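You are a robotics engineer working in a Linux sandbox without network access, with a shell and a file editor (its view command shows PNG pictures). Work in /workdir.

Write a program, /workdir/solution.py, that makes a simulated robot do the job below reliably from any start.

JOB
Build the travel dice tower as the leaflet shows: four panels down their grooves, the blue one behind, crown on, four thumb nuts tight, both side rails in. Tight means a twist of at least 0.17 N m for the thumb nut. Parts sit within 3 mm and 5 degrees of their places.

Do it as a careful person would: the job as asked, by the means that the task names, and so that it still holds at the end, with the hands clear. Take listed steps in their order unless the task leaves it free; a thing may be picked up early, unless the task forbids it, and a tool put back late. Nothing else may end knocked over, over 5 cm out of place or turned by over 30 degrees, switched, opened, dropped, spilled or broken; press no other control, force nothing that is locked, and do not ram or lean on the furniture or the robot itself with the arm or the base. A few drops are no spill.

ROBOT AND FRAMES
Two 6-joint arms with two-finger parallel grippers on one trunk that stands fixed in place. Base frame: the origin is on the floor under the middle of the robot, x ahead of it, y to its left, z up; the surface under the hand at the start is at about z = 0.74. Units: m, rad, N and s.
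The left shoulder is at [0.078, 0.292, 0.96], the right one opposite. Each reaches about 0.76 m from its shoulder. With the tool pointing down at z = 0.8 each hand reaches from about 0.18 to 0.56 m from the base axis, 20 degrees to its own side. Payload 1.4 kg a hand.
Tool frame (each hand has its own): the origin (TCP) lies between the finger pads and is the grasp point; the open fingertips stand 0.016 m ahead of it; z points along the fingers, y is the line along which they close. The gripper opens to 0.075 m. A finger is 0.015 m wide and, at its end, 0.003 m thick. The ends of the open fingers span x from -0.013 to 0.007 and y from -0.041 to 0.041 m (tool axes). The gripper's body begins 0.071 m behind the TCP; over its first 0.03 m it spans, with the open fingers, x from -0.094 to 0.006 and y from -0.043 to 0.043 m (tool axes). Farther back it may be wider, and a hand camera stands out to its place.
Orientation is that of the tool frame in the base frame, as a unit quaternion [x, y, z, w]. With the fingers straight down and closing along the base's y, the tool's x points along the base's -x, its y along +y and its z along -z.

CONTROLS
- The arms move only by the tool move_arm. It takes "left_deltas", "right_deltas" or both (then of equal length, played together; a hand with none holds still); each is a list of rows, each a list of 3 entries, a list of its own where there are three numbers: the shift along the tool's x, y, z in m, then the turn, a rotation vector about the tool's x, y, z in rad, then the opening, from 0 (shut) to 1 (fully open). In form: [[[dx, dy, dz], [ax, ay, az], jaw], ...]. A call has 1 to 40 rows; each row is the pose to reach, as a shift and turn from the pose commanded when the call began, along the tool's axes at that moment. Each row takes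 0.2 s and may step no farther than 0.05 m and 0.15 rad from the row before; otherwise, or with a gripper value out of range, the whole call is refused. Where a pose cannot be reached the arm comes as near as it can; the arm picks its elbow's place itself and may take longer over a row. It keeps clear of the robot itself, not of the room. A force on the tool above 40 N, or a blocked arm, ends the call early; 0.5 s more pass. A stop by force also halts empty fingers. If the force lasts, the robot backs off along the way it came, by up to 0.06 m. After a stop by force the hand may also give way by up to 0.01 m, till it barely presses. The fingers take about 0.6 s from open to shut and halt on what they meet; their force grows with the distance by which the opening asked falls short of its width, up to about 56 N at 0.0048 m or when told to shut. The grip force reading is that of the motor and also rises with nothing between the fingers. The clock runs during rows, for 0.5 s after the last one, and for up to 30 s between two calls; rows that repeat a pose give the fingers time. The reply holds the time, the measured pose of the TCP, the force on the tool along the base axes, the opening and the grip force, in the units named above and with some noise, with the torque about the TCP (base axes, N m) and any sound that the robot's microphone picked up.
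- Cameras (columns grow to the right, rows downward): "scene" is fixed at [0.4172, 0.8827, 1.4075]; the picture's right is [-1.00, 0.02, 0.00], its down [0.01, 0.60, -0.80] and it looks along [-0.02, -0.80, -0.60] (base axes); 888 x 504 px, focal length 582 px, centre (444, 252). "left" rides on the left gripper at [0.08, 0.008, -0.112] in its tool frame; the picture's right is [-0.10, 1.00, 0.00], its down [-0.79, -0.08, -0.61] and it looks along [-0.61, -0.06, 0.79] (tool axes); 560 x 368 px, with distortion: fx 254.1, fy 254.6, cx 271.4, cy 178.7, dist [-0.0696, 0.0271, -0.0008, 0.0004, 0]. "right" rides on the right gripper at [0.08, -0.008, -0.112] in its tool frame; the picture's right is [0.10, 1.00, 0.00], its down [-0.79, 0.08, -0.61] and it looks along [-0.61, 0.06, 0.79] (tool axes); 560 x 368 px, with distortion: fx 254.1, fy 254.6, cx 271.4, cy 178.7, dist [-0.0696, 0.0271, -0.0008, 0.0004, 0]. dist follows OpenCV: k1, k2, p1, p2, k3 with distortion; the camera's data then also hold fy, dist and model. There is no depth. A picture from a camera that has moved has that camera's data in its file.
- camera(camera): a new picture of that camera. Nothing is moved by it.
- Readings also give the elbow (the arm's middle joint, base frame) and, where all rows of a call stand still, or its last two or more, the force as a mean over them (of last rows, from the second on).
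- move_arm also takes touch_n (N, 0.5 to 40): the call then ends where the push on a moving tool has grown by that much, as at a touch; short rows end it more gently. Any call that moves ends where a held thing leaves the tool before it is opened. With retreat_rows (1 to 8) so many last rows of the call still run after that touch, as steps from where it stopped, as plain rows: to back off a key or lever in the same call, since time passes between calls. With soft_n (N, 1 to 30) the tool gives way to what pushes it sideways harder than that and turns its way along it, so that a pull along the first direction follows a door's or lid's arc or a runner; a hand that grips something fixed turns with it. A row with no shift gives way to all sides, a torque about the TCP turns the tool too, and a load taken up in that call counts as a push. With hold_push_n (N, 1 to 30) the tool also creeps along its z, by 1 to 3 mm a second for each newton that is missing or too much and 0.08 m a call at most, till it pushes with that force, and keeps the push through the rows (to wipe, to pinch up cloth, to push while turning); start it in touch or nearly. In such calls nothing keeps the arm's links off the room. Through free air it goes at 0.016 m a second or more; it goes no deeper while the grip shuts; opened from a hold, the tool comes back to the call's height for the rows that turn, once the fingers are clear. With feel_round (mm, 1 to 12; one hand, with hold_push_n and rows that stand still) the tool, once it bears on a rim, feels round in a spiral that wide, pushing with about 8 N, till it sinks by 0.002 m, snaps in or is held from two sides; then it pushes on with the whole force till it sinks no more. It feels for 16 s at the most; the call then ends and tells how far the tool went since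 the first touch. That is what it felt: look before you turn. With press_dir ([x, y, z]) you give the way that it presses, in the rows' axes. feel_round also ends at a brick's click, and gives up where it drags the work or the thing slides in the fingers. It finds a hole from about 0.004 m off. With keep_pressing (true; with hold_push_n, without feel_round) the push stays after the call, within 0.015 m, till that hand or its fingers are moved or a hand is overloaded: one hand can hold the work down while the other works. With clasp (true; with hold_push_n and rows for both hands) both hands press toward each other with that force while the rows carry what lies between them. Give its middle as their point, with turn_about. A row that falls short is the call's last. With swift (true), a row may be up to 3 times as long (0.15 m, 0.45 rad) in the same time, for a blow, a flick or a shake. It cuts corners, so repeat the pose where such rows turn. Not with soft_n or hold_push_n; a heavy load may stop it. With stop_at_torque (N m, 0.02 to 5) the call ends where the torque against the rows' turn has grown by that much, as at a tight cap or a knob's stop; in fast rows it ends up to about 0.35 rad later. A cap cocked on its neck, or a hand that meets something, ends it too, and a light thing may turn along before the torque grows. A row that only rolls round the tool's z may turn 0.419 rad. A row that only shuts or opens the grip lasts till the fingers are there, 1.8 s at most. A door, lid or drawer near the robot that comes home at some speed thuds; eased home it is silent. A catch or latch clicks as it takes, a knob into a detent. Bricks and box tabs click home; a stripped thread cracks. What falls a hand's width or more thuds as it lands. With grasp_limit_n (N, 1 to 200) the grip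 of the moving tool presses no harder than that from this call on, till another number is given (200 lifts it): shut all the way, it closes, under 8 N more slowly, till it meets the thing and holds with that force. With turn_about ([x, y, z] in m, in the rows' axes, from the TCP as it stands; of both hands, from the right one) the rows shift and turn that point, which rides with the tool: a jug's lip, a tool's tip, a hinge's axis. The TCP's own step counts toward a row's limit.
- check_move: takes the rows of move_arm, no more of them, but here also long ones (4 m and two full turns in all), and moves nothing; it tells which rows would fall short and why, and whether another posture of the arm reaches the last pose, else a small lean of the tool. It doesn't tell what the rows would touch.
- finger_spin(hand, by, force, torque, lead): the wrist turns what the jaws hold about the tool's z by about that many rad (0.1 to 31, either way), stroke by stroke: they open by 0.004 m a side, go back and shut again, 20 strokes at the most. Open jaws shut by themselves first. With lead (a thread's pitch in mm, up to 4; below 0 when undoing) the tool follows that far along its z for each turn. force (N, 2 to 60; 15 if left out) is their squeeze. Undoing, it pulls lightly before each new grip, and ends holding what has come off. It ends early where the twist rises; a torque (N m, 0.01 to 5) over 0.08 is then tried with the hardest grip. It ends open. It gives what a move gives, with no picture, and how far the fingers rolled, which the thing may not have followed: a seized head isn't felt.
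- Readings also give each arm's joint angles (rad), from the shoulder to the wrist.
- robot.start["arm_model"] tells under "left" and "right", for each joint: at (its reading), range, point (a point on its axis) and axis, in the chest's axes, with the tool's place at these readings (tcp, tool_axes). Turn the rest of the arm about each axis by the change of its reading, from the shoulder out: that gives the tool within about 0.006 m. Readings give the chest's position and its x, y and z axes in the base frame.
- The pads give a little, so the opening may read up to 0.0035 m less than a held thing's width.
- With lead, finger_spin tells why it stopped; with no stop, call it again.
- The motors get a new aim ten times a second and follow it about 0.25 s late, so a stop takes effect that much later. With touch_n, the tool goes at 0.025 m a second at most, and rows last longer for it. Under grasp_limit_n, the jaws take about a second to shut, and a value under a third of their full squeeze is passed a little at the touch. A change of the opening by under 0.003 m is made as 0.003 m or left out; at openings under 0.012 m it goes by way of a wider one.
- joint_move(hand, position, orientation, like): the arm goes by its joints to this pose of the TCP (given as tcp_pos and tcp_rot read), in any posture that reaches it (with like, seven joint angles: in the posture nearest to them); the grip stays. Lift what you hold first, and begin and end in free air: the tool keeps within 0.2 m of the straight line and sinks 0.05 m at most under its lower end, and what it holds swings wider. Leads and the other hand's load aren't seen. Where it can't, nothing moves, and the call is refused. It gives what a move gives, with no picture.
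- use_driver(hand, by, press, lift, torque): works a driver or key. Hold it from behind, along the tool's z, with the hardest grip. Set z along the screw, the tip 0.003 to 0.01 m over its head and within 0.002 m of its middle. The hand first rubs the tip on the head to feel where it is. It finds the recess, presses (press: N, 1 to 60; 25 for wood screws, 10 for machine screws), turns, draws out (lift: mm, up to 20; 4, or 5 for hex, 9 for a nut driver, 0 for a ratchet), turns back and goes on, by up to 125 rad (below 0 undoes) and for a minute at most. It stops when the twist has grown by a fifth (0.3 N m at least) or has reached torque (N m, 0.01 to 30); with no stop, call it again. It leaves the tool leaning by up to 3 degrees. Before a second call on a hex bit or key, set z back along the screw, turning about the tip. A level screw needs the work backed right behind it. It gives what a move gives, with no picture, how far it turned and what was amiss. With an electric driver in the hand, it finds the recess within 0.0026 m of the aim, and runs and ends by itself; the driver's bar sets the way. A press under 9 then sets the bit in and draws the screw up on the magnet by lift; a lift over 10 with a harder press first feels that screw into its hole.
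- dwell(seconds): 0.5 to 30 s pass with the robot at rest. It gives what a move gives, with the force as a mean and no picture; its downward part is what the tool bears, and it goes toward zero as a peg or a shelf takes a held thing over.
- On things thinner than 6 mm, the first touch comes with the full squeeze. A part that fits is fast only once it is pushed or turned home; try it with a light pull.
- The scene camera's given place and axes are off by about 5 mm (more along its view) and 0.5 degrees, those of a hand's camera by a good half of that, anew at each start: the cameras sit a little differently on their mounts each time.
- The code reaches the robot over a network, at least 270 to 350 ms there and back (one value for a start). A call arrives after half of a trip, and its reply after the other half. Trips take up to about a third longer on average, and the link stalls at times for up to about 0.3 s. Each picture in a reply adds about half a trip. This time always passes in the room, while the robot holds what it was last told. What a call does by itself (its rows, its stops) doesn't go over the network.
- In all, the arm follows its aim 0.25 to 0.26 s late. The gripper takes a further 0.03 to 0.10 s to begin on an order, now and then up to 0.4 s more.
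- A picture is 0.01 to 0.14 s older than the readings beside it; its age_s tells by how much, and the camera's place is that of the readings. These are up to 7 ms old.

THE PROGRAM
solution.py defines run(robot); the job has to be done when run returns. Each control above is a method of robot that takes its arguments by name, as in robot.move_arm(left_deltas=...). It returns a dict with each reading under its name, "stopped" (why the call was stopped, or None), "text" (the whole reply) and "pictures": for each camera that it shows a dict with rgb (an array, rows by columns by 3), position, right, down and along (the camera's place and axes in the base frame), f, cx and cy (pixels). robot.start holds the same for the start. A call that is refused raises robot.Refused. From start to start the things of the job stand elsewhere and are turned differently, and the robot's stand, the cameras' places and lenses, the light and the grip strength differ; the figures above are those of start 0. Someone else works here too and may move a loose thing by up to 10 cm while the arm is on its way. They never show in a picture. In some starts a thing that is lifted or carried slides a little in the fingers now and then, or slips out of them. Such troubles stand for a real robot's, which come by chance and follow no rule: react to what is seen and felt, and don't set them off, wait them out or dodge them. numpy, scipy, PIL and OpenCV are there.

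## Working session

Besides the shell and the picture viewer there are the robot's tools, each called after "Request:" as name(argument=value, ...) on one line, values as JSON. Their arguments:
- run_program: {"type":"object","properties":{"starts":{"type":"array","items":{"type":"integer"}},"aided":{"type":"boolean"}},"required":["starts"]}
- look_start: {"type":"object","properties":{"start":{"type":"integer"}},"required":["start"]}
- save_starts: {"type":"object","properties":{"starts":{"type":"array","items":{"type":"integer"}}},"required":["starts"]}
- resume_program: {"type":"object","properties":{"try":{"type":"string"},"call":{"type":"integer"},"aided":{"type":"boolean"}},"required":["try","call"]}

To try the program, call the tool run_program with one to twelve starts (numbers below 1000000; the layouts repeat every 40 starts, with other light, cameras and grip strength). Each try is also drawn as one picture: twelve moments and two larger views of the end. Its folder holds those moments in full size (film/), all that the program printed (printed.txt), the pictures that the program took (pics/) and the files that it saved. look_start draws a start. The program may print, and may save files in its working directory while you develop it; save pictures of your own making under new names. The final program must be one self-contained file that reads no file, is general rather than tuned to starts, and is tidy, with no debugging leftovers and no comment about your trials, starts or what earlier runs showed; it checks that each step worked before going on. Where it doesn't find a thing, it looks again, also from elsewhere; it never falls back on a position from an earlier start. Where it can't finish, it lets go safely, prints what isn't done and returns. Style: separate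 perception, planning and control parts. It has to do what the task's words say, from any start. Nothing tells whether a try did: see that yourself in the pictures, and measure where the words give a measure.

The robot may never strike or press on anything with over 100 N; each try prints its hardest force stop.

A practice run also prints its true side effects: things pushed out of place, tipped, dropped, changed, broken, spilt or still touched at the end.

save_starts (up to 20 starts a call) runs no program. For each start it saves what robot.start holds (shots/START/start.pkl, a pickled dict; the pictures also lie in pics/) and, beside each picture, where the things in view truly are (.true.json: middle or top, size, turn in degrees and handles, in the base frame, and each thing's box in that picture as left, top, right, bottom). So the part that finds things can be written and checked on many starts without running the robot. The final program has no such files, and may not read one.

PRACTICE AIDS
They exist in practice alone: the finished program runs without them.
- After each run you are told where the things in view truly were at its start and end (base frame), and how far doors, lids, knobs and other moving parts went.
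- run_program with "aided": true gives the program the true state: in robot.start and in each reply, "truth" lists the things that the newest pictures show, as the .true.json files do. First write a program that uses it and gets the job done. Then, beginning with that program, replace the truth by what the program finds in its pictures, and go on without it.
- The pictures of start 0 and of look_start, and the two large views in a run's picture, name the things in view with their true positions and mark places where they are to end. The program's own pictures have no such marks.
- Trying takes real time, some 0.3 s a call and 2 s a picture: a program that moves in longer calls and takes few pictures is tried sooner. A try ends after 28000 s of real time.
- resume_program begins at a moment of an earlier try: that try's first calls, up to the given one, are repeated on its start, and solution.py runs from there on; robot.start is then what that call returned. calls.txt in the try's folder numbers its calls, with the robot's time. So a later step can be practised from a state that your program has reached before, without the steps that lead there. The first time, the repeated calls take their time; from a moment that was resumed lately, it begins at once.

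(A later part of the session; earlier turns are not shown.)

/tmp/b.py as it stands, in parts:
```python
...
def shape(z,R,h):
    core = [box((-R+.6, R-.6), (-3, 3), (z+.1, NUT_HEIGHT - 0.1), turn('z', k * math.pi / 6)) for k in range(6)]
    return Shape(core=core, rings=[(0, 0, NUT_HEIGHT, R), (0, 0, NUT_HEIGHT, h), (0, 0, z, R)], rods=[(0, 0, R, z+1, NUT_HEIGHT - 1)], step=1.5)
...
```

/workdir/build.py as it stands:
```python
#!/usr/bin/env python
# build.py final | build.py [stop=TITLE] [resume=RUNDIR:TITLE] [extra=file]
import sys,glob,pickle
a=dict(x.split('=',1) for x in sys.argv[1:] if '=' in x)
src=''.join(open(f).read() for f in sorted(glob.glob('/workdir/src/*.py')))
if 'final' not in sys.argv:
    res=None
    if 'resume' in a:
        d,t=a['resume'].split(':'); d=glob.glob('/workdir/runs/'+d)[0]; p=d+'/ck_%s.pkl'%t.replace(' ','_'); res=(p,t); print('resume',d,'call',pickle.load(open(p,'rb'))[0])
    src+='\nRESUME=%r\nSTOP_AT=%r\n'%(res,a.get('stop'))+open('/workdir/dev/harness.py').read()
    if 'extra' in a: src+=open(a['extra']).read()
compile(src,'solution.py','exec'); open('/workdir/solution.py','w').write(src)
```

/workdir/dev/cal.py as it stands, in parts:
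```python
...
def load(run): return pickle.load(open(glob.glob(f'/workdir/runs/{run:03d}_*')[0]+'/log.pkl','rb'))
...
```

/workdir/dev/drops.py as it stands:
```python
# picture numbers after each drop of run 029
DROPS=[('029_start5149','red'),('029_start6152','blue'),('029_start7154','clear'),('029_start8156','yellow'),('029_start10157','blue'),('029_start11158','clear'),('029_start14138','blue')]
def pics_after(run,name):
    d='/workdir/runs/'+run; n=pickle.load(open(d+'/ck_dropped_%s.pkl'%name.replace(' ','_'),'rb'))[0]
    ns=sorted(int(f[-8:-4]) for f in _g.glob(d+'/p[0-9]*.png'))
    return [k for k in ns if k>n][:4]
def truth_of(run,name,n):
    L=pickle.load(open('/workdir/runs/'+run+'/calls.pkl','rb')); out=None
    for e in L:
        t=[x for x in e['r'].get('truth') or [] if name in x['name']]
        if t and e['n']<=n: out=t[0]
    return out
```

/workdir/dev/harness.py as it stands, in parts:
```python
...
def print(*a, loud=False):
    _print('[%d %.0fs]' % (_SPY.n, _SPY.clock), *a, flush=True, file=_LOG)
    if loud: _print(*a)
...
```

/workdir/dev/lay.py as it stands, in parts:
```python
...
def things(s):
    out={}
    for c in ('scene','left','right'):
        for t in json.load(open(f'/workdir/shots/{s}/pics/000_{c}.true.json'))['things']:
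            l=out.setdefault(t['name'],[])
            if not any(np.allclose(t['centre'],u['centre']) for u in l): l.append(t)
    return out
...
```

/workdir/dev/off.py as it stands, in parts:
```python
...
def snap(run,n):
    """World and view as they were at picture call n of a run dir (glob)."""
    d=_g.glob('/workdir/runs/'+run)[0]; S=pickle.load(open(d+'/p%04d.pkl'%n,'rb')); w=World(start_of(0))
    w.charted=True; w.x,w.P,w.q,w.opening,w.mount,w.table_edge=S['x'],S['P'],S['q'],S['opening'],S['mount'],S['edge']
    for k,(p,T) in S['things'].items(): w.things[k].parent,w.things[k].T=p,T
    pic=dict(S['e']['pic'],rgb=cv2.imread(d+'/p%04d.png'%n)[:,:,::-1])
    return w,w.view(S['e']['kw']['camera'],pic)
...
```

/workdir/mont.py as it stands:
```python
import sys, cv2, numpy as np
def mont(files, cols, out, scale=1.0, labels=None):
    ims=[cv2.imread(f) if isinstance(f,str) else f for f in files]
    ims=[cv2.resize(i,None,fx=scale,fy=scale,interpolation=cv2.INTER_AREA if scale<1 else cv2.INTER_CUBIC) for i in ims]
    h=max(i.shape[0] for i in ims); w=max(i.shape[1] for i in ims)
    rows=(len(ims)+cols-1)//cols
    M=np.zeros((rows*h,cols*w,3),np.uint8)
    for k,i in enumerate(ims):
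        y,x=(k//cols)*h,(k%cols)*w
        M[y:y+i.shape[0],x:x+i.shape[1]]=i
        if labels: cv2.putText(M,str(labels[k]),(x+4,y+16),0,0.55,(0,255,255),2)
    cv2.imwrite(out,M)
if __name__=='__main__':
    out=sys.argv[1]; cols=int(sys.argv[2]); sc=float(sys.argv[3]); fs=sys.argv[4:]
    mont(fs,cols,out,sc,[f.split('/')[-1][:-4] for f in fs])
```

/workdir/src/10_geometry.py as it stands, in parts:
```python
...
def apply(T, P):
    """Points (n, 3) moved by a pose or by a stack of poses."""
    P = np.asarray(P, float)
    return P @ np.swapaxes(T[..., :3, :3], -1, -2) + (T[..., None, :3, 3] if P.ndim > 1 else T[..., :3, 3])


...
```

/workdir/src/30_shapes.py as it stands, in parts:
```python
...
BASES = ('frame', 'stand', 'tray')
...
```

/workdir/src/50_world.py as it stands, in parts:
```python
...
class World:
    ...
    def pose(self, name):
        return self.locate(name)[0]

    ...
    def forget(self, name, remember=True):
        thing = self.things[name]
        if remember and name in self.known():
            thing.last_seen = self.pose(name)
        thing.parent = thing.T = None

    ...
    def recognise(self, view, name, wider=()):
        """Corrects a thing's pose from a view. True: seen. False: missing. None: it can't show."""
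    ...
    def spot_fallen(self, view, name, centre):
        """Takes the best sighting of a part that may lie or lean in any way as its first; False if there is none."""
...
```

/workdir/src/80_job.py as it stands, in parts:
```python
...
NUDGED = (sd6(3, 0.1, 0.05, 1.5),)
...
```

```bash
cd /workdir && python - <<'E'
import pickle
for run,name in [('030_start13044','red'),('030_start4146','yellow'),('030_start9042','red')]:
    L=pickle.load(open('runs/'+run+'/calls.pkl','rb')); last=None
    for e in L:
        for x in e['r'].get('truth') or []:
            if name in x['name'] and (x['centre'],x.get('tilt'))!=last:
                last=(x['centre'],x.get('tilt')); print(run,e['n'],x['centre'],x.get('tilt'),x.get('size'))
E
```

```text
030_start13044 1 [0.495, 0.286, 0.814] 2 [0.079, 0.053, 0.134]
030_start13044 49 [0.694, 0.627, 0.79] None None
030_start13044 50 [0.495, 0.286, 0.814] 2 [0.079, 0.053, 0.134]
030_start13044 50 [0.694, 0.627, 0.79] None None
030_start13044 51 [0.495, 0.286, 0.814] 2 [0.079, 0.053, 0.134]
030_start13044 51 [0.694, 0.627, 0.79] None None
030_start13044 52 [0.495, 0.286, 0.814] 2 [0.079, 0.053, 0.134]
030_start13044 52 [0.694, 0.627, 0.79] None None
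030_start13044 53 [0.495, 0.286, 0.814] 2 [0.079, 0.053, 0.134]
030_start13044 53 [0.694, 0.627, 0.79] None None
030_start13044 54 [0.495, 0.286, 0.814] 2 [0.079, 0.053, 0.134]
030_start13044 54 [0.694, 0.627, 0.79] None None
030_start13044 55 [0.495, 0.286, 0.814] 2 [0.079, 0.053, 0.134]
030_start13044 55 [0.694, 0.627, 0.79] None None
030_start13044 56 [0.495, 0.286, 0.814] 2 [0.079, 0.053, 0.134]
030_start13044 56 [0.694, 0.627, 0.79] None None
030_start13044 57 [0.495, 0.286, 0.814] 2 [0.079, 0.053, 0.134]
030_start13044 57 [0.694, 0.627, 0.79] None None
030_start13044 58 [0.495, 0.286, 0.814] 2 [0.079, 0.053, 0.134]
030_start13044 78 [0.694, 0.627, 0.79] None None
030_start13044 79 [0.495, 0.286, 0.814] 2 [0.079, 0.053, 0.134]
030_start13044 79 [0.694, 0.627, 0.79] None None
030_start13044 80 [0.495, 0.286, 0.814] 2 [0.079, 0.053, 0.134]
030_start13044 80 [0.694, 0.627, 0.79] None None
030_start13044 81 [0.495, 0.286, 0.814] 2 [0.079, 0.053, 0.134]
030_start13044 81 [0.694, 0.627, 0.79] None None
030_start13044 82 [0.495, 0.286, 0.814] 2 [0.079, 0.053, 0.134]
030_start13044 82 [0.694, 0.627, 0.79] None None
030_start13044 83 [0.495, 0.286, 0.815] 1 [0.079, 0.053, 0.134]
030_start13044 83 [0.694, 0.627, 0.79] None None
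030_start13044 84 [0.496, 0.285, 0.846] 1 [0.079, 0.053, 0.134]
030_start13044 84 [0.694, 0.627, 0.79] None None
030_start13044 85 [0.496, 0.285, 0.846] 1 [0.079, 0.053, 0.134]
030_start13044 85 [0.694, 0.627, 0.79] None None
030_start13044 86 [0.299, 0.242, 0.796] 135 [0.079, 0.053, 0.134]
030_start13044 87 [0.054, 0.21, 0.072] 90 [0.079, 0.053, 0.134]
030_start13044 92 [0.694, 0.627, 0.79] None None
030_start13044 93 [0.054, 0.21, 0.072] 90 [0.079, 0.053, 0.134]
030_start13044 93 [0.694, 0.627, 0.79] None None
030_start13044 94 [0.054, 0.21, 0.072] 90 [0.079, 0.053, 0.134]
030_start13044 96 [0.694, 0.627, 0.79] None None
030_start13044 97 [0.054, 0.21, 0.072] 90 [0.079, 0.053, 0.134]
030_start13044 97 [0.694, 0.627, 0.79] None None
030_start13044 98 [0.054, 0.21, 0.072] 90 [0.079, 0.053, 0.134]
030_start13044 110 [0.694, 0.627, 0.79] None None
030_start13044 111 [0.054, 0.21, 0.072] 90 [0.079, 0.053, 0.134]
030_start13044 111 [0.694, 0.627, 0.79] None None
030_start13044 112 [0.054, 0.21, 0.072] 90 [0.079, 0.053, 0.134]
030_start13044 112 [0.694, 0.627, 0.79] None None
030_start13044 113 [0.054, 0.21, 0.072] 90 [0.079, 0.053, 0.134]
030_start13044 113 [0.694, 0.627, 0.79] None None
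030_start13044 114 [0.054, 0.21, 0.072] 90 [0.079, 0.053, 0.134]
030_start13044 130 [0.694, 0.627, 0.79] None None
030_start13044 131 [0.054, 0.21, 0.072] 90 [0.079, 0.053, 0.134]
030_start13044 131 [0.694, 0.627, 0.79] None None
030_start13044 132 [0.054, 0.21, 0.072] 90 [0.079, 0.053, 0.134]
030_start13044 132 [0.694, 0.627, 0.79] None None
030_start13044 133 [0.054, 0.21, 0.072] 90 [0.079, 0.053, 0.134]
030_start13044 133 [0.694, 0.627, 0.79] None None
030_start13044 134 [0.054, 0.21, 0.072] 90 [0.079, 0.053, 0.134]
030_start13044 136 [0.694, 0.627, 0.79] None None
030_start13044 137 [0.054, 0.21, 0.072] 90 [0.079, 0.053, 0.134]
030_start13044 137 [0.694, 0.627, 0.79] None None
030_start13044 138 [0.054, 0.21, 0.072] 90 [0.079, 0.053, 0.134]
030_start13044 138 [0.694, 0.627, 0.79] None None
030_start13044 139 [0.054, 0.21, 0.072] 90 [0.079, 0.053, 0.134]
030_start13044 139 [0.694, 0.627, 0.79] None None
030_start13044 140 [0.054, 0.21, 0.072] 90 [0.079, 0.053, 0.134]
030_start13044 140 [0.694, 0.627, 0.79] None None
030_start13044 141 [0.054, 0.21, 0.072] 90 [0.079, 0.053, 0.134]
030_start13044 141 [0.694, 0.627, 0.79] None None
030_start13044 142 [0.054, 0.21, 0.072] 90 [0.079, 0.053, 0.134]
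030_start13044 158 [0.694, 0.627, 0.79] None None
030_start13044 159 [0.054, 0.21, 0.072] 90 [0.079, 0.053, 0.134]
030_start13044 159 [0.694, 0.627, 0.79] None None
030_start13044 160 [0.054, 0.21, 0.072] 90 [0.079, 0.053, 0.134]
030_start13044 160 [0.694, 0.627, 0.79] None None
030_start13044 161 [0.054, 0.21, 0.072] 90 [0.079, 0.053, 0.134]
030_start13044 161 [0.694, 0.627, 0.79] None None
030_start13044 162 [0.054, 0.21, 0.072] 90 [0.079, 0.053, 0.134]
030_start13044 167 [0.694, 0.627, 0.79] None None
030_start13044 168 [0.054, 0.21, 0.072] 90 [0.079, 0.053, 0.134]
030_start13044 168 [0.694, 0.627, 0.79] None None
030_start13044 169 [0.054, 0.21, 0.072] 90 [0.079, 0.053, 0.134]
030_start13044 191 [0.694, 0.627, 0.79] None None
030_start13044 192 [0.054, 0.21, 0.072] 90 [0.079, 0.053, 0.134]
030_start13044 192 [0.694, 0.627, 0.79] None None
030_start13044 193 [0.054, 0.21, 0.072] 90 [0.079, 0.053, 0.134]
030_start13044 197 [0.694, 0.627, 0.79] None None
030_start13044 198 [0.054, 0.21, 0.072] 90 [0.079, 0.053, 0.134]
030_start13044 198 [0.694, 0.627, 0.79] None None
030_start13044 199 [0.054, 0.21, 0.072] 90 [0.079, 0.053, 0.134]
030_start13044 199 [0.694, 0.627, 0.79] None None
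030_start13044 200 [0.054, 0.21, 0.072] 90 [0.079, 0.053, 0.134]
030_start13044 200 [0.694, 0.627, 0.79] None None
030_start13044 201 [0.054, 0.21, 0.072] 90 [0.079, 0.053, 0.134]
030_start13044 207 [0.694, 0.627, 0.79] None None
030_start13044 208 [0.054, 0.21, 0.072] 90 [0.079, 0.053, 0.134]
030_start13044 208 [0.694, 0.627, 0.79] None None
030_start13044 209 [0.054, 0.21, 0.072] 90 [0.079, 0.053, 0.134]
030_start13044 209 [0.694, 0.627, 0.79] None None
030_start13044 210 [0.054, 0.21, 0.072] 90 [0.079, 0.053, 0.134]
030_start13044 210 [0.694, 0.627, 0.79] None None
030_start13044 211 [0.054, 0.21, 0.072] 90 [0.079, 0.053, 0.134]
030_start13044 211 [0.694, 0.627, 0.79] None None
030_start13044 212 [0.054, 0.21, 0.072] 90 [0.079, 0.053, 0.134]
030_start13044 212 [0.694, 0.627, 0.79] None None
030_start13044 213 [0.054, 0.21, 0.072] 90 [0.079, 0.053, 0.134]
030_start13044 223 [0.694, 0.627, 0.79] None None
030_start13044 224 [0.054, 0.21, 0.072] 90 [0.079, 0.053, 0.134]
030_start13044 224 [0.694, 0.627, 0.79] None None
030_start13044 225 [0.054, 0.21, 0.072] 90 [0.079, 0.053, 0.134]
030_start13044 225 [0.694, 0.627, 0.79] None None
030_start13044 226 [0.054, 0.21, 0.072] 90 [0.079, 0.053, 0.134]
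030_start13044 226 [0.694, 0.627, 0.79] None None
030_start13044 227 [0.054, 0.21, 0.072] 90 [0.079, 0.053, 0.134]
030_start13044 227 [0.694, 0.627, 0.79] None None
030_start13044 228 [0.054, 0.21, 0.072] 90 [0.079, 0.053, 0.134]
030_start13044 228 [0.694, 0.627, 0.79] None None
030_start13044 229 [0.054, 0.21, 0.072] 90 [0.079, 0.053, 0.134]
030_start13044 231 [0.694, 0.627, 0.79] None None
030_start13044 232 [0.054, 0.21, 0.072] 90 [0.079, 0.053, 0.134]
030_start13044 232 [0.694, 0.627, 0.79] None None
030_start13044 233 [0.054, 0.21, 0.072] 90 [0.079, 0.053, 0.134]
030_start13044 255 [0.694, 0.627, 0.79] None None
030_start13044 256 [0.054, 0.21, 0.072] 90 [0.079, 0.053, 0.134]
030_start13044 256 [0.694, 0.627, 0.79] None None
030_start13044 257 [0.054, 0.21, 0.072] 90 [0.079, 0.053, 0.134]
030_start13044 257 [0.694, 0.627, 0.79] None None
030_start13044 258 [0.054, 0.21, 0.072] 90 [0.079, 0.053, 0.134]
030_start13044 258 [0.694, 0.627, 0.79] None None
030_start13044 259 [0.054, 0.21, 0.072] 90 [0.079, 0.053, 0.134]
030_start13044 268 [0.694, 0.627, 0.79] None None
030_start13044 269 [0.054, 0.21, 0.072] 90 [0.079, 0.053, 0.134]
030_start13044 269 [0.694, 0.627, 0.79] None None
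030_start13044 270 [0.054, 0.21, 0.072] 90 [0.079, 0.053, 0.134]
030_start13044 292 [0.694, 0.627, 0.79] None None
030_start13044 293 [0.054, 0.21, 0.072] 90 [0.079, 0.053, 0.134]
030_start13044 293 [0.694, 0.627, 0.79] None None
030_start13044 294 [0.054, 0.21, 0.072] 90 [0.079, 0.053, 0.134]
030_start4146 1 [0.375, 0.256, 0.798] 2 [0.079, 0.053, 0.102]
030_start4146 50 [0.375, 0.256, 0.798] 1 [0.079, 0.053, 0.102]
030_start4146 51 [0.375, 0.256, 0.83] 1 [0.079, 0.053, 0.102]
030_start4146 54 [0.174, 0.192, 0.643] 75 [0.079, 0.053, 0.102]
030_start4146 55 [-0.076, 0.265, 0.047] 90 [0.079, 0.053, 0.102]
030_start4146 116 [-0.076, 0.266, 0.047] 90 [0.079, 0.053, 0.102]
030_start9042 1 [0.516, 0.147, 0.814] 2 [0.079, 0.053, 0.134]
030_start9042 5 [0.694, 0.477, 0.79] None None
030_start9042 6 [0.516, 0.147, 0.814] 2 [0.079, 0.053, 0.134]
030_start9042 6 [0.694, 0.477, 0.79] None None
030_start9042 7 [0.516, 0.147, 0.814] 2 [0.079, 0.053, 0.134]
030_start9042 51 [0.694, 0.477, 0.79] None None
030_start9042 52 [0.516, 0.147, 0.814] 2 [0.079, 0.053, 0.134]
030_start9042 52 [0.694, 0.477, 0.79] None None
030_start9042 53 [0.516, 0.147, 0.814] 2 [0.079, 0.053, 0.134]
030_start9042 53 [0.694, 0.477, 0.79] None None
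030_start9042 54 [0.516, 0.147, 0.814] 2 [0.079, 0.053, 0.134]
030_start9042 54 [0.694, 0.477, 0.79] None None
030_start9042 55 [0.516, 0.147, 0.814] 2 [0.079, 0.053, 0.134]
030_start9042 55 [0.694, 0.477, 0.79] None None
030_start9042 56 [0.516, 0.147, 0.814] 2 [0.079, 0.053, 0.134]
030_start9042 56 [0.694, 0.477, 0.79] None None
030_start9042 57 [0.516, 0.147, 0.814] 2 [0.079, 0.053, 0.134]
030_start9042 57 [0.694, 0.477, 0.79] None None
030_start9042 58 [0.516, 0.147, 0.814] 2 [0.079, 0.053, 0.134]
030_start9042 58 [0.694, 0.477, 0.79] None None
030_start9042 59 [0.516, 0.147, 0.814] 2 [0.079, 0.053, 0.134]
030_start9042 59 [0.694, 0.477, 0.79] None None
030_start9042 60 [0.516, 0.147, 0.814] 2 [0.079, 0.053, 0.134]
030_start9042 60 [0.694, 0.477, 0.79] None None
030_start9042 61 [0.516, 0.147, 0.814] 2 [0.079, 0.053, 0.134]
030_start9042 61 [0.694, 0.477, 0.79] None None
030_start9042 62 [0.516, 0.147, 0.814] 2 [0.079, 0.053, 0.134]
030_start9042 82 [0.694, 0.477, 0.79] None None
030_start9042 83 [0.516, 0.147, 0.814] 2 [0.079, 0.053, 0.134]
030_start9042 83 [0.694, 0.477, 0.79] None None
030_start9042 84 [0.516, 0.147, 0.814] 2 [0.079, 0.053, 0.134]
030_start9042 84 [0.694, 0.477, 0.79] None None
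030_start9042 85 [0.516, 0.147, 0.814] 2 [0.079, 0.053, 0.134]
030_start9042 85 [0.694, 0.477, 0.79] None None
030_start9042 86 [0.516, 0.147, 0.814] 2 [0.079, 0.053, 0.134]
030_start9042 86 [0.694, 0.477, 0.79] None None
030_start9042 87 [0.516, 0.147, 0.814] 2 [0.079, 0.053, 0.134]
030_start9042 87 [0.694, 0.477, 0.79] None None
030_start9042 88 [0.516, 0.147, 0.814] 2 [0.079, 0.053, 0.134]
030_start9042 88 [0.694, 0.477, 0.79] None None
030_start9042 89 [0.516, 0.147, 0.815] 1 [0.079, 0.053, 0.134]
030_start9042 89 [0.694, 0.477, 0.79] None None
030_start9042 90 [0.516, 0.151, 0.839] 4 [0.079, 0.053, 0.134]
030_start9042 90 [0.694, 0.477, 0.79] None None
030_start9042 91 [0.516, 0.151, 0.84] 4 [0.079, 0.053, 0.134]
030_start9042 91 [0.694, 0.477, 0.79] None None
030_start9042 92 [0.76, 0.185, 0.767] 90 [0.079, 0.053, 0.134]
030_start9042 93 [0.76, 0.186, 0.766] 90 [0.079, 0.053, 0.134]
030_start9042 98 [0.694, 0.477, 0.79] None None
030_start9042 99 [0.76, 0.186, 0.766] 90 [0.079, 0.053, 0.134]
030_start9042 99 [0.694, 0.477, 0.79] None None
030_start9042 100 [0.76, 0.186, 0.766] 90 [0.079, 0.053, 0.134]
030_start9042 102 [0.694, 0.477, 0.79] None None
030_start9042 103 [0.76, 0.186, 0.766] 90 [0.079, 0.053, 0.134]
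030_start9042 103 [0.694, 0.477, 0.79] None None
030_start9042 104 [0.76, 0.186, 0.766] 90 [0.079, 0.053, 0.134]
030_start9042 108 [0.694, 0.477, 0.79] None None
030_start9042 109 [0.76, 0.186, 0.766] 90 [0.079, 0.053, 0.134]
030_start9042 109 [0.694, 0.477, 0.79] None None
030_start9042 110 [0.76, 0.186, 0.766] 90 [0.079, 0.053, 0.134]
030_start9042 110 [0.694, 0.477, 0.79] None None
030_start9042 111 [0.76, 0.186, 0.766] 90 [0.079, 0.053, 0.134]
030_start9042 111 [0.694, 0.477, 0.79] None None
030_start9042 112 [0.76, 0.186, 0.766] 90 [0.079, 0.053, 0.134]
030_start9042 114 [0.694, 0.477, 0.79] None None
030_start9042 115 [0.76, 0.186, 0.766] 90 [0.079, 0.053, 0.134]
030_start9042 115 [0.694, 0.477, 0.79] None None
030_start9042 116 [0.76, 0.186, 0.766] 90 [0.079, 0.053, 0.134]
030_start9042 116 [0.694, 0.477, 0.79] None None
030_start9042 117 [0.76, 0.186, 0.766] 90 [0.079, 0.053, 0.134]
030_start9042 117 [0.694, 0.477, 0.79] None None
030_start9042 118 [0.76, 0.186, 0.766] 90 [0.079, 0.053, 0.134]
030_start9042 118 [0.694, 0.477, 0.79] None None
030_start9042 119 [0.76, 0.186, 0.766] 90 [0.079, 0.053, 0.134]
030_start9042 119 [0.694, 0.477, 0.79] None None
030_start9042 120 [0.76, 0.186, 0.766] 90 [0.079, 0.053, 0.134]
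030_start9042 120 [0.694, 0.477, 0.79] None None
030_start9042 121 [0.76, 0.186, 0.766] 90 [0.079, 0.053, 0.134]
030_start9042 121 [0.694, 0.477, 0.79] None None
030_start9042 122 [0.76, 0.186, 0.766] 90 [0.079, 0.053, 0.134]
030_start9042 124 [0.694, 0.477, 0.79] None None
030_start9042 125 [0.76, 0.186, 0.766] 90 [0.079, 0.053, 0.134]
030_start9042 125 [0.694, 0.477, 0.79] None None
030_start9042 126 [0.76, 0.186, 0.766] 90 [0.079, 0.053, 0.134]
030_start9042 126 [0.694, 0.477, 0.79] None None
030_start9042 127 [0.76, 0.186, 0.766] 90 [0.079, 0.053, 0.134]
030_start9042 127 [0.694, 0.477, 0.79] None None
030_start9042 128 [0.76, 0.186, 0.766] 90 [0.079, 0.053, 0.134]
030_start9042 128 [0.694, 0.477, 0.79] None None
030_start9042 129 [0.76, 0.186, 0.766] 90 [0.079, 0.053, 0.134]
030_start9042 129 [0.694, 0.477, 0.79] None None
030_start9042 130 [0.76, 0.186, 0.766] 90 [0.079, 0.053, 0.134]
030_start9042 130 [0.694, 0.477, 0.79] None None
030_start9042 131 [0.76, 0.186, 0.766] 90 [0.079, 0.053, 0.134]
030_start9042 131 [0.694, 0.477, 0.79] None None
030_start9042 132 [0.76, 0.186, 0.766] 90 [0.079, 0.053, 0.134]
030_start9042 132 [0.694, 0.477, 0.79] None None
030_start9042 133 [0.76, 0.186, 0.766] 90 [0.079, 0.053, 0.134]
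030_start9042 133 [0.694, 0.477, 0.79] None None
030_start9042 134 [0.76, 0.186, 0.766] 90 [0.079, 0.053, 0.134]
030_start9042 134 [0.694, 0.477, 0.79] None None
030_start9042 135 [0.76, 0.186, 0.766] 90 [0.079, 0.053, 0.134]
030_start9042 135 [0.694, 0.477, 0.79] None None
030_start9042 136 [0.76, 0.186, 0.766] 90 [0.079, 0.053, 0.134]
030_start9042 136 [0.694, 0.477, 0.79] None None
030_start9042 137 [0.76, 0.186, 0.766] 90 [0.079, 0.053, 0.134]
030_start9042 141 [0.694, 0.477, 0.79] None None
030_start9042 142 [0.76, 0.186, 0.766] 90 [0.079, 0.053, 0.134]
030_start9042 142 [0.694, 0.477, 0.79] None None
030_start9042 143 [0.76, 0.186, 0.766] 90 [0.079, 0.053, 0.134]
030_start9042 143 [0.694, 0.477, 0.79] None None
030_start9042 144 [0.76, 0.186, 0.766] 90 [0.079, 0.053, 0.134]
030_start9042 144 [0.694, 0.477, 0.79] None None
030_start9042 145 [0.76, 0.186, 0.766] 90 [0.079, 0.053, 0.134]
030_start9042 145 [0.694, 0.477, 0.79] None None
030_start9042 146 [0.76, 0.186, 0.766] 90 [0.079, 0.053, 0.134]
030_start9042 146 [0.694, 0.477, 0.79] None None
030_start9042 147 [0.76, 0.186, 0.766] 90 [0.079, 0.053, 0.134]
< truncated lines 265-418 >
...9042 232 [0.76, 0.186, 0.766] 90 [0.079, 0.053, 0.134]
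030_start9042 232 [0.694, 0.477, 0.79] None None
030_start9042 233 [0.76, 0.186, 0.766] 90 [0.079, 0.053, 0.134]
030_start9042 233 [0.694, 0.477, 0.79] None None
030_start9042 234 [0.76, 0.186, 0.766] 90 [0.079, 0.053, 0.134]
030_start9042 234 [0.694, 0.477, 0.79] None None
030_start9042 235 [0.76, 0.186, 0.766] 90 [0.079, 0.053, 0.134]
030_start9042 235 [0.694, 0.477, 0.79] None None
030_start9042 236 [0.76, 0.186, 0.766] 90 [0.079, 0.053, 0.134]
030_start9042 236 [0.694, 0.477, 0.79] None None
030_start9042 237 [0.76, 0.186, 0.766] 90 [0.079, 0.053, 0.134]
030_start9042 237 [0.694, 0.477, 0.79] None None
030_start9042 238 [0.76, 0.186, 0.766] 90 [0.079, 0.053, 0.134]
030_start9042 238 [0.694, 0.477, 0.79] None None
030_start9042 239 [0.76, 0.186, 0.766] 90 [0.079, 0.053, 0.134]
030_start9042 239 [0.694, 0.477, 0.79] None None
030_start9042 240 [0.76, 0.186, 0.766] 90 [0.079, 0.053, 0.134]
030_start9042 240 [0.694, 0.477, 0.79] None None
030_start9042 241 [0.76, 0.186, 0.766] 90 [0.079, 0.053, 0.134]
030_start9042 241 [0.694, 0.477, 0.79] None None
030_start9042 242 [0.76, 0.186, 0.766] 90 [0.079, 0.053, 0.134]
030_start9042 242 [0.694, 0.477, 0.79] None None
030_start9042 243 [0.76, 0.186, 0.766] 90 [0.079, 0.053, 0.134]
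030_start9042 243 [0.694, 0.477, 0.79] None None
030_start9042 244 [0.76, 0.186, 0.766] 90 [0.079, 0.053, 0.134]
030_start9042 244 [0.694, 0.477, 0.79] None None
030_start9042 245 [0.76, 0.186, 0.766] 90 [0.079, 0.053, 0.134]
030_start9042 245 [0.694, 0.477, 0.79] None None
030_start9042 246 [0.76, 0.186, 0.766] 90 [0.079, 0.053, 0.134]
030_start9042 246 [0.694, 0.477, 0.79] None None
030_start9042 247 [0.76, 0.186, 0.766] 90 [0.079, 0.053, 0.134]
030_start9042 247 [0.694, 0.477, 0.79] None None
030_start9042 248 [0.76, 0.186, 0.766] 90 [0.079, 0.053, 0.134]
030_start9042 248 [0.694, 0.477, 0.79] None None
030_start9042 249 [0.76, 0.186, 0.766] 90 [0.079, 0.053, 0.134]
030_start9042 249 [0.694, 0.477, 0.79] None None
030_start9042 250 [0.76, 0.186, 0.766] 90 [0.079, 0.053, 0.134]
030_start9042 250 [0.694, 0.477, 0.79] None None
030_start9042 251 [0.76, 0.186, 0.766] 90 [0.079, 0.053, 0.134]
030_start9042 251 [0.694, 0.477, 0.79] None None
030_start9042 252 [0.76, 0.186, 0.766] 90 [0.079, 0.053, 0.134]
030_start9042 252 [0.694, 0.477, 0.79] None None
030_start9042 253 [0.76, 0.186, 0.766] 90 [0.079, 0.053, 0.134]
030_start9042 253 [0.694, 0.477, 0.79] None None
030_start9042 254 [0.76, 0.186, 0.766] 90 [0.079, 0.053, 0.134]
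030_start9042 254 [0.694, 0.477, 0.79] None None
030_start9042 255 [0.76, 0.186, 0.766] 90 [0.079, 0.053, 0.134]
030_start9042 255 [0.694, 0.477, 0.79] None None
030_start9042 256 [0.76, 0.186, 0.766] 90 [0.079, 0.053, 0.134]
030_start9042 256 [0.694, 0.477, 0.79] None None
030_start9042 257 [0.76, 0.186, 0.766] 90 [0.079, 0.053, 0.134]
030_start9042 257 [0.694, 0.477, 0.79] None None
030_start9042 258 [0.76, 0.186, 0.766] 90 [0.079, 0.053, 0.134]
030_start9042 258 [0.694, 0.477, 0.79] None None
030_start9042 259 [0.76, 0.186, 0.766] 90 [0.079, 0.053, 0.134]
030_start9042 259 [0.694, 0.477, 0.79] None None
030_start9042 260 [0.76, 0.186, 0.766] 90 [0.079, 0.053, 0.134]
030_start9042 260 [0.694, 0.477, 0.79] None None
030_start9042 261 [0.76, 0.186, 0.766] 90 [0.079, 0.053, 0.134]
030_start9042 261 [0.694, 0.477, 0.79] None None
030_start9042 262 [0.76, 0.186, 0.766] 90 [0.079, 0.053, 0.134]
030_start9042 262 [0.694, 0.477, 0.79] None None
030_start9042 263 [0.76, 0.186, 0.766] 90 [0.079, 0.053, 0.134]
030_start9042 263 [0.694, 0.477, 0.79] None None
030_start9042 264 [0.76, 0.186, 0.766] 90 [0.079, 0.053, 0.134]
030_start9042 264 [0.694, 0.477, 0.79] None None
030_start9042 265 [0.76, 0.186, 0.766] 90 [0.079, 0.053, 0.134]
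030_start9042 265 [0.694, 0.477, 0.79] None None
030_start9042 266 [0.76, 0.186, 0.766] 90 [0.079, 0.053, 0.134]
030_start9042 266 [0.694, 0.477, 0.79] None None
030_start9042 267 [0.76, 0.186, 0.766] 90 [0.079, 0.053, 0.134]
030_start9042 267 [0.694, 0.477, 0.79] None None
030_start9042 268 [0.76, 0.186, 0.766] 90 [0.079, 0.053, 0.134]
030_start9042 268 [0.694, 0.477, 0.79] None None
030_start9042 269 [0.76, 0.186, 0.766] 90 [0.079, 0.053, 0.134]
030_start9042 269 [0.694, 0.477, 0.79] None None
030_start9042 270 [0.76, 0.186, 0.766] 90 [0.079, 0.053, 0.134]
030_start9042 270 [0.694, 0.477, 0.79] None None
030_start9042 271 [0.76, 0.186, 0.766] 90 [0.079, 0.053, 0.134]
030_start9042 271 [0.694, 0.477, 0.79] None None
030_start9042 272 [0.76, 0.186, 0.766] 90 [0.079, 0.053, 0.134]
030_start9042 272 [0.694, 0.477, 0.79] None None
030_start9042 273 [0.76, 0.186, 0.766] 90 [0.079, 0.053, 0.134]
030_start9042 273 [0.694, 0.477, 0.79] None None
030_start9042 274 [0.76, 0.186, 0.766] 90 [0.079, 0.053, 0.134]
030_start9042 274 [0.694, 0.477, 0.79] None None
030_start9042 275 [0.76, 0.186, 0.766] 90 [0.079, 0.053, 0.134]
030_start9042 275 [0.694, 0.477, 0.79] None None
030_start9042 276 [0.76, 0.186, 0.766] 90 [0.079, 0.053, 0.134]
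030_start9042 276 [0.694, 0.477, 0.79] None None
030_start9042 277 [0.76, 0.186, 0.766] 90 [0.079, 0.053, 0.134]
030_start9042 277 [0.694, 0.477, 0.79] None None
030_start9042 278 [0.76, 0.186, 0.766] 90 [0.079, 0.053, 0.134]
030_start9042 278 [0.694, 0.477, 0.79] None None
030_start9042 279 [0.76, 0.186, 0.766] 90 [0.079, 0.053, 0.134]
030_start9042 279 [0.694, 0.477, 0.79] None None
030_start9042 280 [0.76, 0.186, 0.766] 90 [0.079, 0.053, 0.134]
030_start9042 280 [0.694, 0.477, 0.79] None None
030_start9042 281 [0.76, 0.186, 0.766] 90 [0.079, 0.053, 0.134]
030_start9042 281 [0.694, 0.477, 0.79] None None
030_start9042 282 [0.76, 0.186, 0.766] 90 [0.079, 0.053, 0.134]
030_start9042 282 [0.694, 0.477, 0.79] None None
030_start9042 283 [0.76, 0.186, 0.766] 90 [0.079, 0.053, 0.134]
030_start9042 283 [0.694, 0.477, 0.79] None None
030_start9042 284 [0.76, 0.186, 0.766] 90 [0.079, 0.053, 0.134]
030_start9042 284 [0.694, 0.477, 0.79] None None
030_start9042 285 [0.76, 0.186, 0.766] 90 [0.079, 0.053, 0.134]
030_start9042 285 [0.694, 0.477, 0.79] None None
030_start9042 286 [0.76, 0.186, 0.766] 90 [0.079, 0.053, 0.134]
030_start9042 286 [0.694, 0.477, 0.79] None None
030_start9042 287 [0.76, 0.186, 0.766] 90 [0.079, 0.053, 0.134]
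030_start9042 287 [0.694, 0.477, 0.79] None None
030_start9042 288 [0.76, 0.186, 0.766] 90 [0.079, 0.053, 0.134]
030_start9042 288 [0.694, 0.477, 0.79] None None
030_start9042 289 [0.76, 0.186, 0.766] 90 [0.079, 0.053, 0.134]
030_start9042 289 [0.694, 0.477, 0.79] None None
030_start9042 290 [0.76, 0.186, 0.766] 90 [0.079, 0.053, 0.134]
030_start9042 290 [0.694, 0.477, 0.79] None None
030_start9042 291 [0.76, 0.186, 0.766] 90 [0.079, 0.053, 0.134]
030_start9042 291 [0.694, 0.477, 0.79] None None
030_start9042 292 [0.76, 0.186, 0.766] 90 [0.079, 0.053, 0.134]
030_start9042 292 [0.694, 0.477, 0.79] None None
030_start9042 293 [0.76, 0.186, 0.766] 90 [0.079, 0.053, 0.134]
030_start9042 293 [0.694, 0.477, 0.79] None None
030_start9042 294 [0.76, 0.186, 0.766] 90 [0.079, 0.053, 0.134]
030_start9042 294 [0.694, 0.477, 0.79] None None
030_start9042 295 [0.76, 0.186, 0.766] 90 [0.079, 0.053, 0.134]
030_start9042 295 [0.694, 0.477, 0.79] None None
030_start9042 296 [0.76, 0.186, 0.766] 90 [0.079, 0.053, 0.134]
030_start9042 296 [0.694, 0.477, 0.79] None None
030_start9042 297 [0.76, 0.186, 0.766] 90 [0.079, 0.053, 0.134]
030_start9042 297 [0.694, 0.477, 0.79] None None
030_start9042 298 [0.76, 0.186, 0.766] 90 [0.079, 0.053, 0.134]
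030_start9042 298 [0.694, 0.477, 0.79] None None
030_start9042 299 [0.76, 0.186, 0.766] 90 [0.079, 0.053, 0.134]
030_start9042 299 [0.694, 0.477, 0.79] None None
030_start9042 300 [0.76, 0.186, 0.766] 90 [0.079, 0.053, 0.134]
030_start9042 300 [0.694, 0.477, 0.79] None None
030_start9042 301 [0.76, 0.186, 0.766] 90 [0.079, 0.053, 0.134]
030_start9042 301 [0.694, 0.477, 0.79] None None
030_start9042 302 [0.76, 0.186, 0.766] 90 [0.079, 0.053, 0.134]
030_start9042 302 [0.694, 0.477, 0.79] None None
030_start9042 303 [0.76, 0.186, 0.766] 90 [0.079, 0.053, 0.134]
030_start9042 303 [0.694, 0.477, 0.79] None None
030_start9042 304 [0.76, 0.186, 0.766] 90 [0.079, 0.053, 0.134]
030_start9042 304 [0.694, 0.477, 0.79] None None
030_start9042 305 [0.76, 0.186, 0.766] 90 [0.079, 0.053, 0.134]
030_start9042 305 [0.694, 0.477, 0.79] None None
030_start9042 306 [0.76, 0.186, 0.766] 90 [0.079, 0.053, 0.134]
030_start9042 306 [0.694, 0.477, 0.79] None None
030_start9042 307 [0.76, 0.186, 0.766] 90 [0.079, 0.053, 0.134]
030_start9042 307 [0.694, 0.477, 0.79] None None
030_start9042 308 [0.76, 0.186, 0.766] 90 [0.079, 0.053, 0.134]
030_start9042 308 [0.694, 0.477, 0.79] None None
030_start9042 309 [0.76, 0.186, 0.766] 90 [0.079, 0.053, 0.134]
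030_start9042 309 [0.694, 0.477, 0.79] None None
030_start9042 310 [0.76, 0.186, 0.766] 90 [0.079, 0.053, 0.134]
030_start9042 310 [0.694, 0.477, 0.79] None None
030_start9042 311 [0.76, 0.186, 0.766] 90 [0.079, 0.053, 0.134]
030_start9042 311 [0.694, 0.477, 0.79] None None
030_start9042 312 [0.76, 0.186, 0.766] 90 [0.079, 0.053, 0.134]
030_start9042 312 [0.694, 0.477, 0.79] None None
030_start9042 313 [0.76, 0.186, 0.766] 90 [0.079, 0.053, 0.134]
030_start9042 313 [0.694, 0.477, 0.79] None None
030_start9042 314 [0.76, 0.186, 0.766] 90 [0.079, 0.053, 0.134]
030_start9042 314 [0.694, 0.477, 0.79] None None
030_start9042 315 [0.76, 0.186, 0.766] 90 [0.079, 0.053, 0.134]
030_start9042 315 [0.694, 0.477, 0.79] None None
030_start9042 316 [0.76, 0.186, 0.766] 90 [0.079, 0.053, 0.134]
030_start9042 316 [0.694, 0.477, 0.79] None None
030_start9042 317 [0.76, 0.186, 0.766] 90 [0.079, 0.053, 0.134]
030_start9042 317 [0.694, 0.477, 0.79] None None
030_start9042 318 [0.76, 0.186, 0.766] 90 [0.079, 0.053, 0.134]
030_start9042 318 [0.694, 0.477, 0.79] None None
030_start9042 319 [0.76, 0.186, 0.766] 90 [0.079, 0.053, 0.134]
030_start9042 319 [0.694, 0.477, 0.79] None None
030_start9042 320 [0.76, 0.186, 0.766] 90 [0.079, 0.053, 0.134]
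030_start9042 320 [0.694, 0.477, 0.79] None None
030_start9042 321 [0.76, 0.186, 0.766] 90 [0.079, 0.053, 0.134]
030_start9042 321 [0.694, 0.477, 0.79] None None
030_start9042 322 [0.76, 0.186, 0.766] 90 [0.079, 0.053, 0.134]
030_start9042 322 [0.694, 0.477, 0.79] None None
030_start9042 323 [0.76, 0.186, 0.766] 90 [0.079, 0.053, 0.134]
030_start9042 323 [0.694, 0.477, 0.79] None None
030_start9042 324 [0.76, 0.186, 0.766] 90 [0.079, 0.053, 0.134]
030_start9042 324 [0.694, 0.477, 0.79] None None
030_start9042 325 [0.76, 0.186, 0.766] 90 [0.079, 0.053, 0.134]
030_start9042 325 [0.694, 0.477, 0.79] None None
030_start9042 326 [0.76, 0.186, 0.766] 90 [0.079, 0.053, 0.134]
030_start9042 326 [0.694, 0.477, 0.79] None None
030_start9042 327 [0.76, 0.186, 0.766] 90 [0.079, 0.053, 0.134]
030_start9042 327 [0.694, 0.477, 0.79] None None
030_start9042 328 [0.76, 0.186, 0.766] 90 [0.079, 0.053, 0.134]
030_start9042 328 [0.694, 0.477, 0.79] None None
030_start9042 329 [0.76, 0.186, 0.766] 90 [0.079, 0.053, 0.134]
030_start9042 329 [0.694, 0.477, 0.79] None None
030_start9042 330 [0.76, 0.186, 0.766] 90 [0.079, 0.053, 0.134]
030_start9042 330 [0.694, 0.477, 0.79] None None
030_start9042 331 [0.76, 0.186, 0.766] 90 [0.079, 0.053, 0.134]
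030_start9042 331 [0.694, 0.477, 0.79] None None
030_start9042 332 [0.76, 0.186, 0.766] 90 [0.079, 0.053, 0.134]
030_start9042 332 [0.694, 0.477, 0.79] None None
030_start9042 333 [0.76, 0.186, 0.766] 90 [0.079, 0.053, 0.134]
030_start9042 333 [0.694, 0.477, 0.79] None None
030_start9042 334 [0.76, 0.186, 0.766] 90 [0.079, 0.053, 0.134]
030_start9042 334 [0.694, 0.477, 0.79] None None
030_start9042 335 [0.76, 0.186, 0.766] 90 [0.079, 0.053, 0.134]
030_start9042 335 [0.694, 0.477, 0.79] None None
030_start9042 336 [0.76, 0.186, 0.766] 90 [0.079, 0.053, 0.134]
030_start9042 336 [0.694, 0.477, 0.79] None None
030_start9042 337 [0.76, 0.186, 0.766] 90 [0.079, 0.053, 0.134]
030_start9042 337 [0.694, 0.477, 0.79] None None
030_start9042 338 [0.76, 0.186, 0.766] 90 [0.079, 0.053, 0.134]
030_start9042 338 [0.694, 0.477, 0.79] None None
030_start9042 339 [0.76, 0.186, 0.766] 90 [0.079, 0.053, 0.134]
030_start9042 339 [0.694, 0.477, 0.79] None None
030_start9042 340 [0.76, 0.186, 0.766] 90 [0.079, 0.053, 0.134]
030_start9042 340 [0.694, 0.477, 0.79] None None
030_start9042 341 [0.76, 0.186, 0.766] 90 [0.079, 0.053, 0.134]
030_start9042 341 [0.694, 0.477, 0.79] None None
030_start9042 342 [0.76, 0.186, 0.766] 90 [0.079, 0.053, 0.134]
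030_start9042 342 [0.694, 0.477, 0.79] None None
030_start9042 343 [0.76, 0.186, 0.766] 90 [0.079, 0.053, 0.134]
030_start9042 343 [0.694, 0.477, 0.79] None None
030_start9042 344 [0.76, 0.186, 0.766] 90 [0.079, 0.053, 0.134]
030_start9042 344 [0.694, 0.477, 0.79] None None
030_start9042 345 [0.76, 0.186, 0.766] 90 [0.079, 0.053, 0.134]
030_start9042 345 [0.694, 0.477, 0.79] None None
030_start9042 346 [0.76, 0.186, 0.766] 90 [0.079, 0.053, 0.134]
030_start9042 346 [0.694, 0.477, 0.79] None None
030_start9042 347 [0.76, 0.186, 0.766] 90 [0.079, 0.053, 0.134]
030_start9042 347 [0.694, 0.477, 0.79] None None
030_start9042 348 [0.76, 0.186, 0.766] 90 [0.079, 0.053, 0.134]
030_start9042 348 [0.694, 0.477, 0.79] None None
030_start9042 349 [0.76, 0.186, 0.766] 90 [0.079, 0.053, 0.134]
030_start9042 349 [0.694, 0.477, 0.79] None None
030_start9042 350 [0.76, 0.186, 0.766] 90 [0.079, 0.053, 0.134]
030_start9042 350 [0.694, 0.477, 0.79] None None
030_start9042 351 [0.76, 0.186, 0.766] 90 [0.079, 0.053, 0.134]
030_start9042 351 [0.694, 0.477, 0.79] None None
030_start9042 352 [0.76, 0.186, 0.766] 90 [0.079, 0.053, 0.134]
030_start9042 352 [0.694, 0.477, 0.79] None None
030_start9042 353 [0.76, 0.186, 0.766] 90 [0.079, 0.053, 0.134]
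030_start9042 353 [0.694, 0.477, 0.79] None None
030_start9042 354 [0.76, 0.186, 0.766] 90 [0.079, 0.053, 0.134]
030_start9042 354 [0.694, 0.477, 0.79] None None
030_start9042 355 [0.76, 0.186, 0.766] 90 [0.079, 0.053, 0.134]
030_start9042 355 [0.694, 0.477, 0.79] None None
030_start9042 356 [0.76, 0.186, 0.766] 90 [0.079, 0.053, 0.134]
030_start9042 356 [0.694, 0.477, 0.79] None None
030_start9042 357 [0.76, 0.186, 0.766] 90 [0.079, 0.053, 0.134]
030_start9042 357 [0.694, 0.477, 0.79] None None
030_start9042 358 [0.76, 0.186, 0.766] 90 [0.079, 0.053, 0.134]
030_start9042 358 [0.694, 0.477, 0.79] None None
030_start9042 359 [0.76, 0.186, 0.766] 90 [0.079, 0.053, 0.134]
030_start9042 359 [0.694, 0.477, 0.79] None None
030_start9042 360 [0.76, 0.186, 0.766] 90 [0.079, 0.053, 0.134]
030_start9042 360 [0.694, 0.477, 0.79] None None
030_start9042 361 [0.76, 0.186, 0.766] 90 [0.079, 0.053, 0.134]
030_start9042 361 [0.694, 0.477, 0.79] None None
030_start9042 362 [0.76, 0.186, 0.766] 90 [0.079, 0.053, 0.134]
030_start9042 362 [0.694, 0.477, 0.79] None None
030_start9042 363 [0.76, 0.186, 0.766] 90 [0.079, 0.053, 0.134]
030_start9042 363 [0.694, 0.477, 0.79] None None
030_start9042 364 [0.76, 0.186, 0.766] 90 [0.079, 0.053, 0.134]
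```

```bash
cd /workdir && cat > dev/t31.py <<'E'
exec(open('/workdir/dev/off.py').read()); exec(open('/workdir/dev/drops.py').read())
cases=[('030_start9042',148,'red',(0.57,0.26))]
for run,name in [DROPS[k] for k in (0,1,3,4,6)]:
    ns=pics_after(run,name); cases.append((run,ns[1],name,np.array(truth_of(run,name,ns[-1])['centre'])[:2]))
for run,n,name,c in cases[int(sys.argv[1])::2]:
    w,v=snap(run,n); w.forget(name)
    for b in BASES: w.recognise(v,b,NUDGED)
    r=w.spot_fallen(v,name,np.array(c)); print(run,name,r,c,r and apply(w.pose(name),w.things[name].shape.middle),flush=True)
E
(python dev/t31.py 0 & python dev/t31.py 1; wait) 2>&1 | tail -12
```

```text
030_start9042 red False (0.57, 0.26) False
029_start5149 red True [0.445 0.284] [0.445 0.281 0.812]
029_start6152 blue True [0.595 0.32 ] [0.588 0.323 0.759]
029_start10157 blue True [0.464 0.1  ] [0.458 0.086 0.74 ]
029_start8156 yellow True [0.363 0.314] [0.377 0.31  0.757]
029_start14138 blue True [ 0.391 -0.092] [ 0.388 -0.1    0.777]
```

```bash
cd /workdir && python build.py && grep -c "dropped on purpose" solution.py
```

```text
0
```

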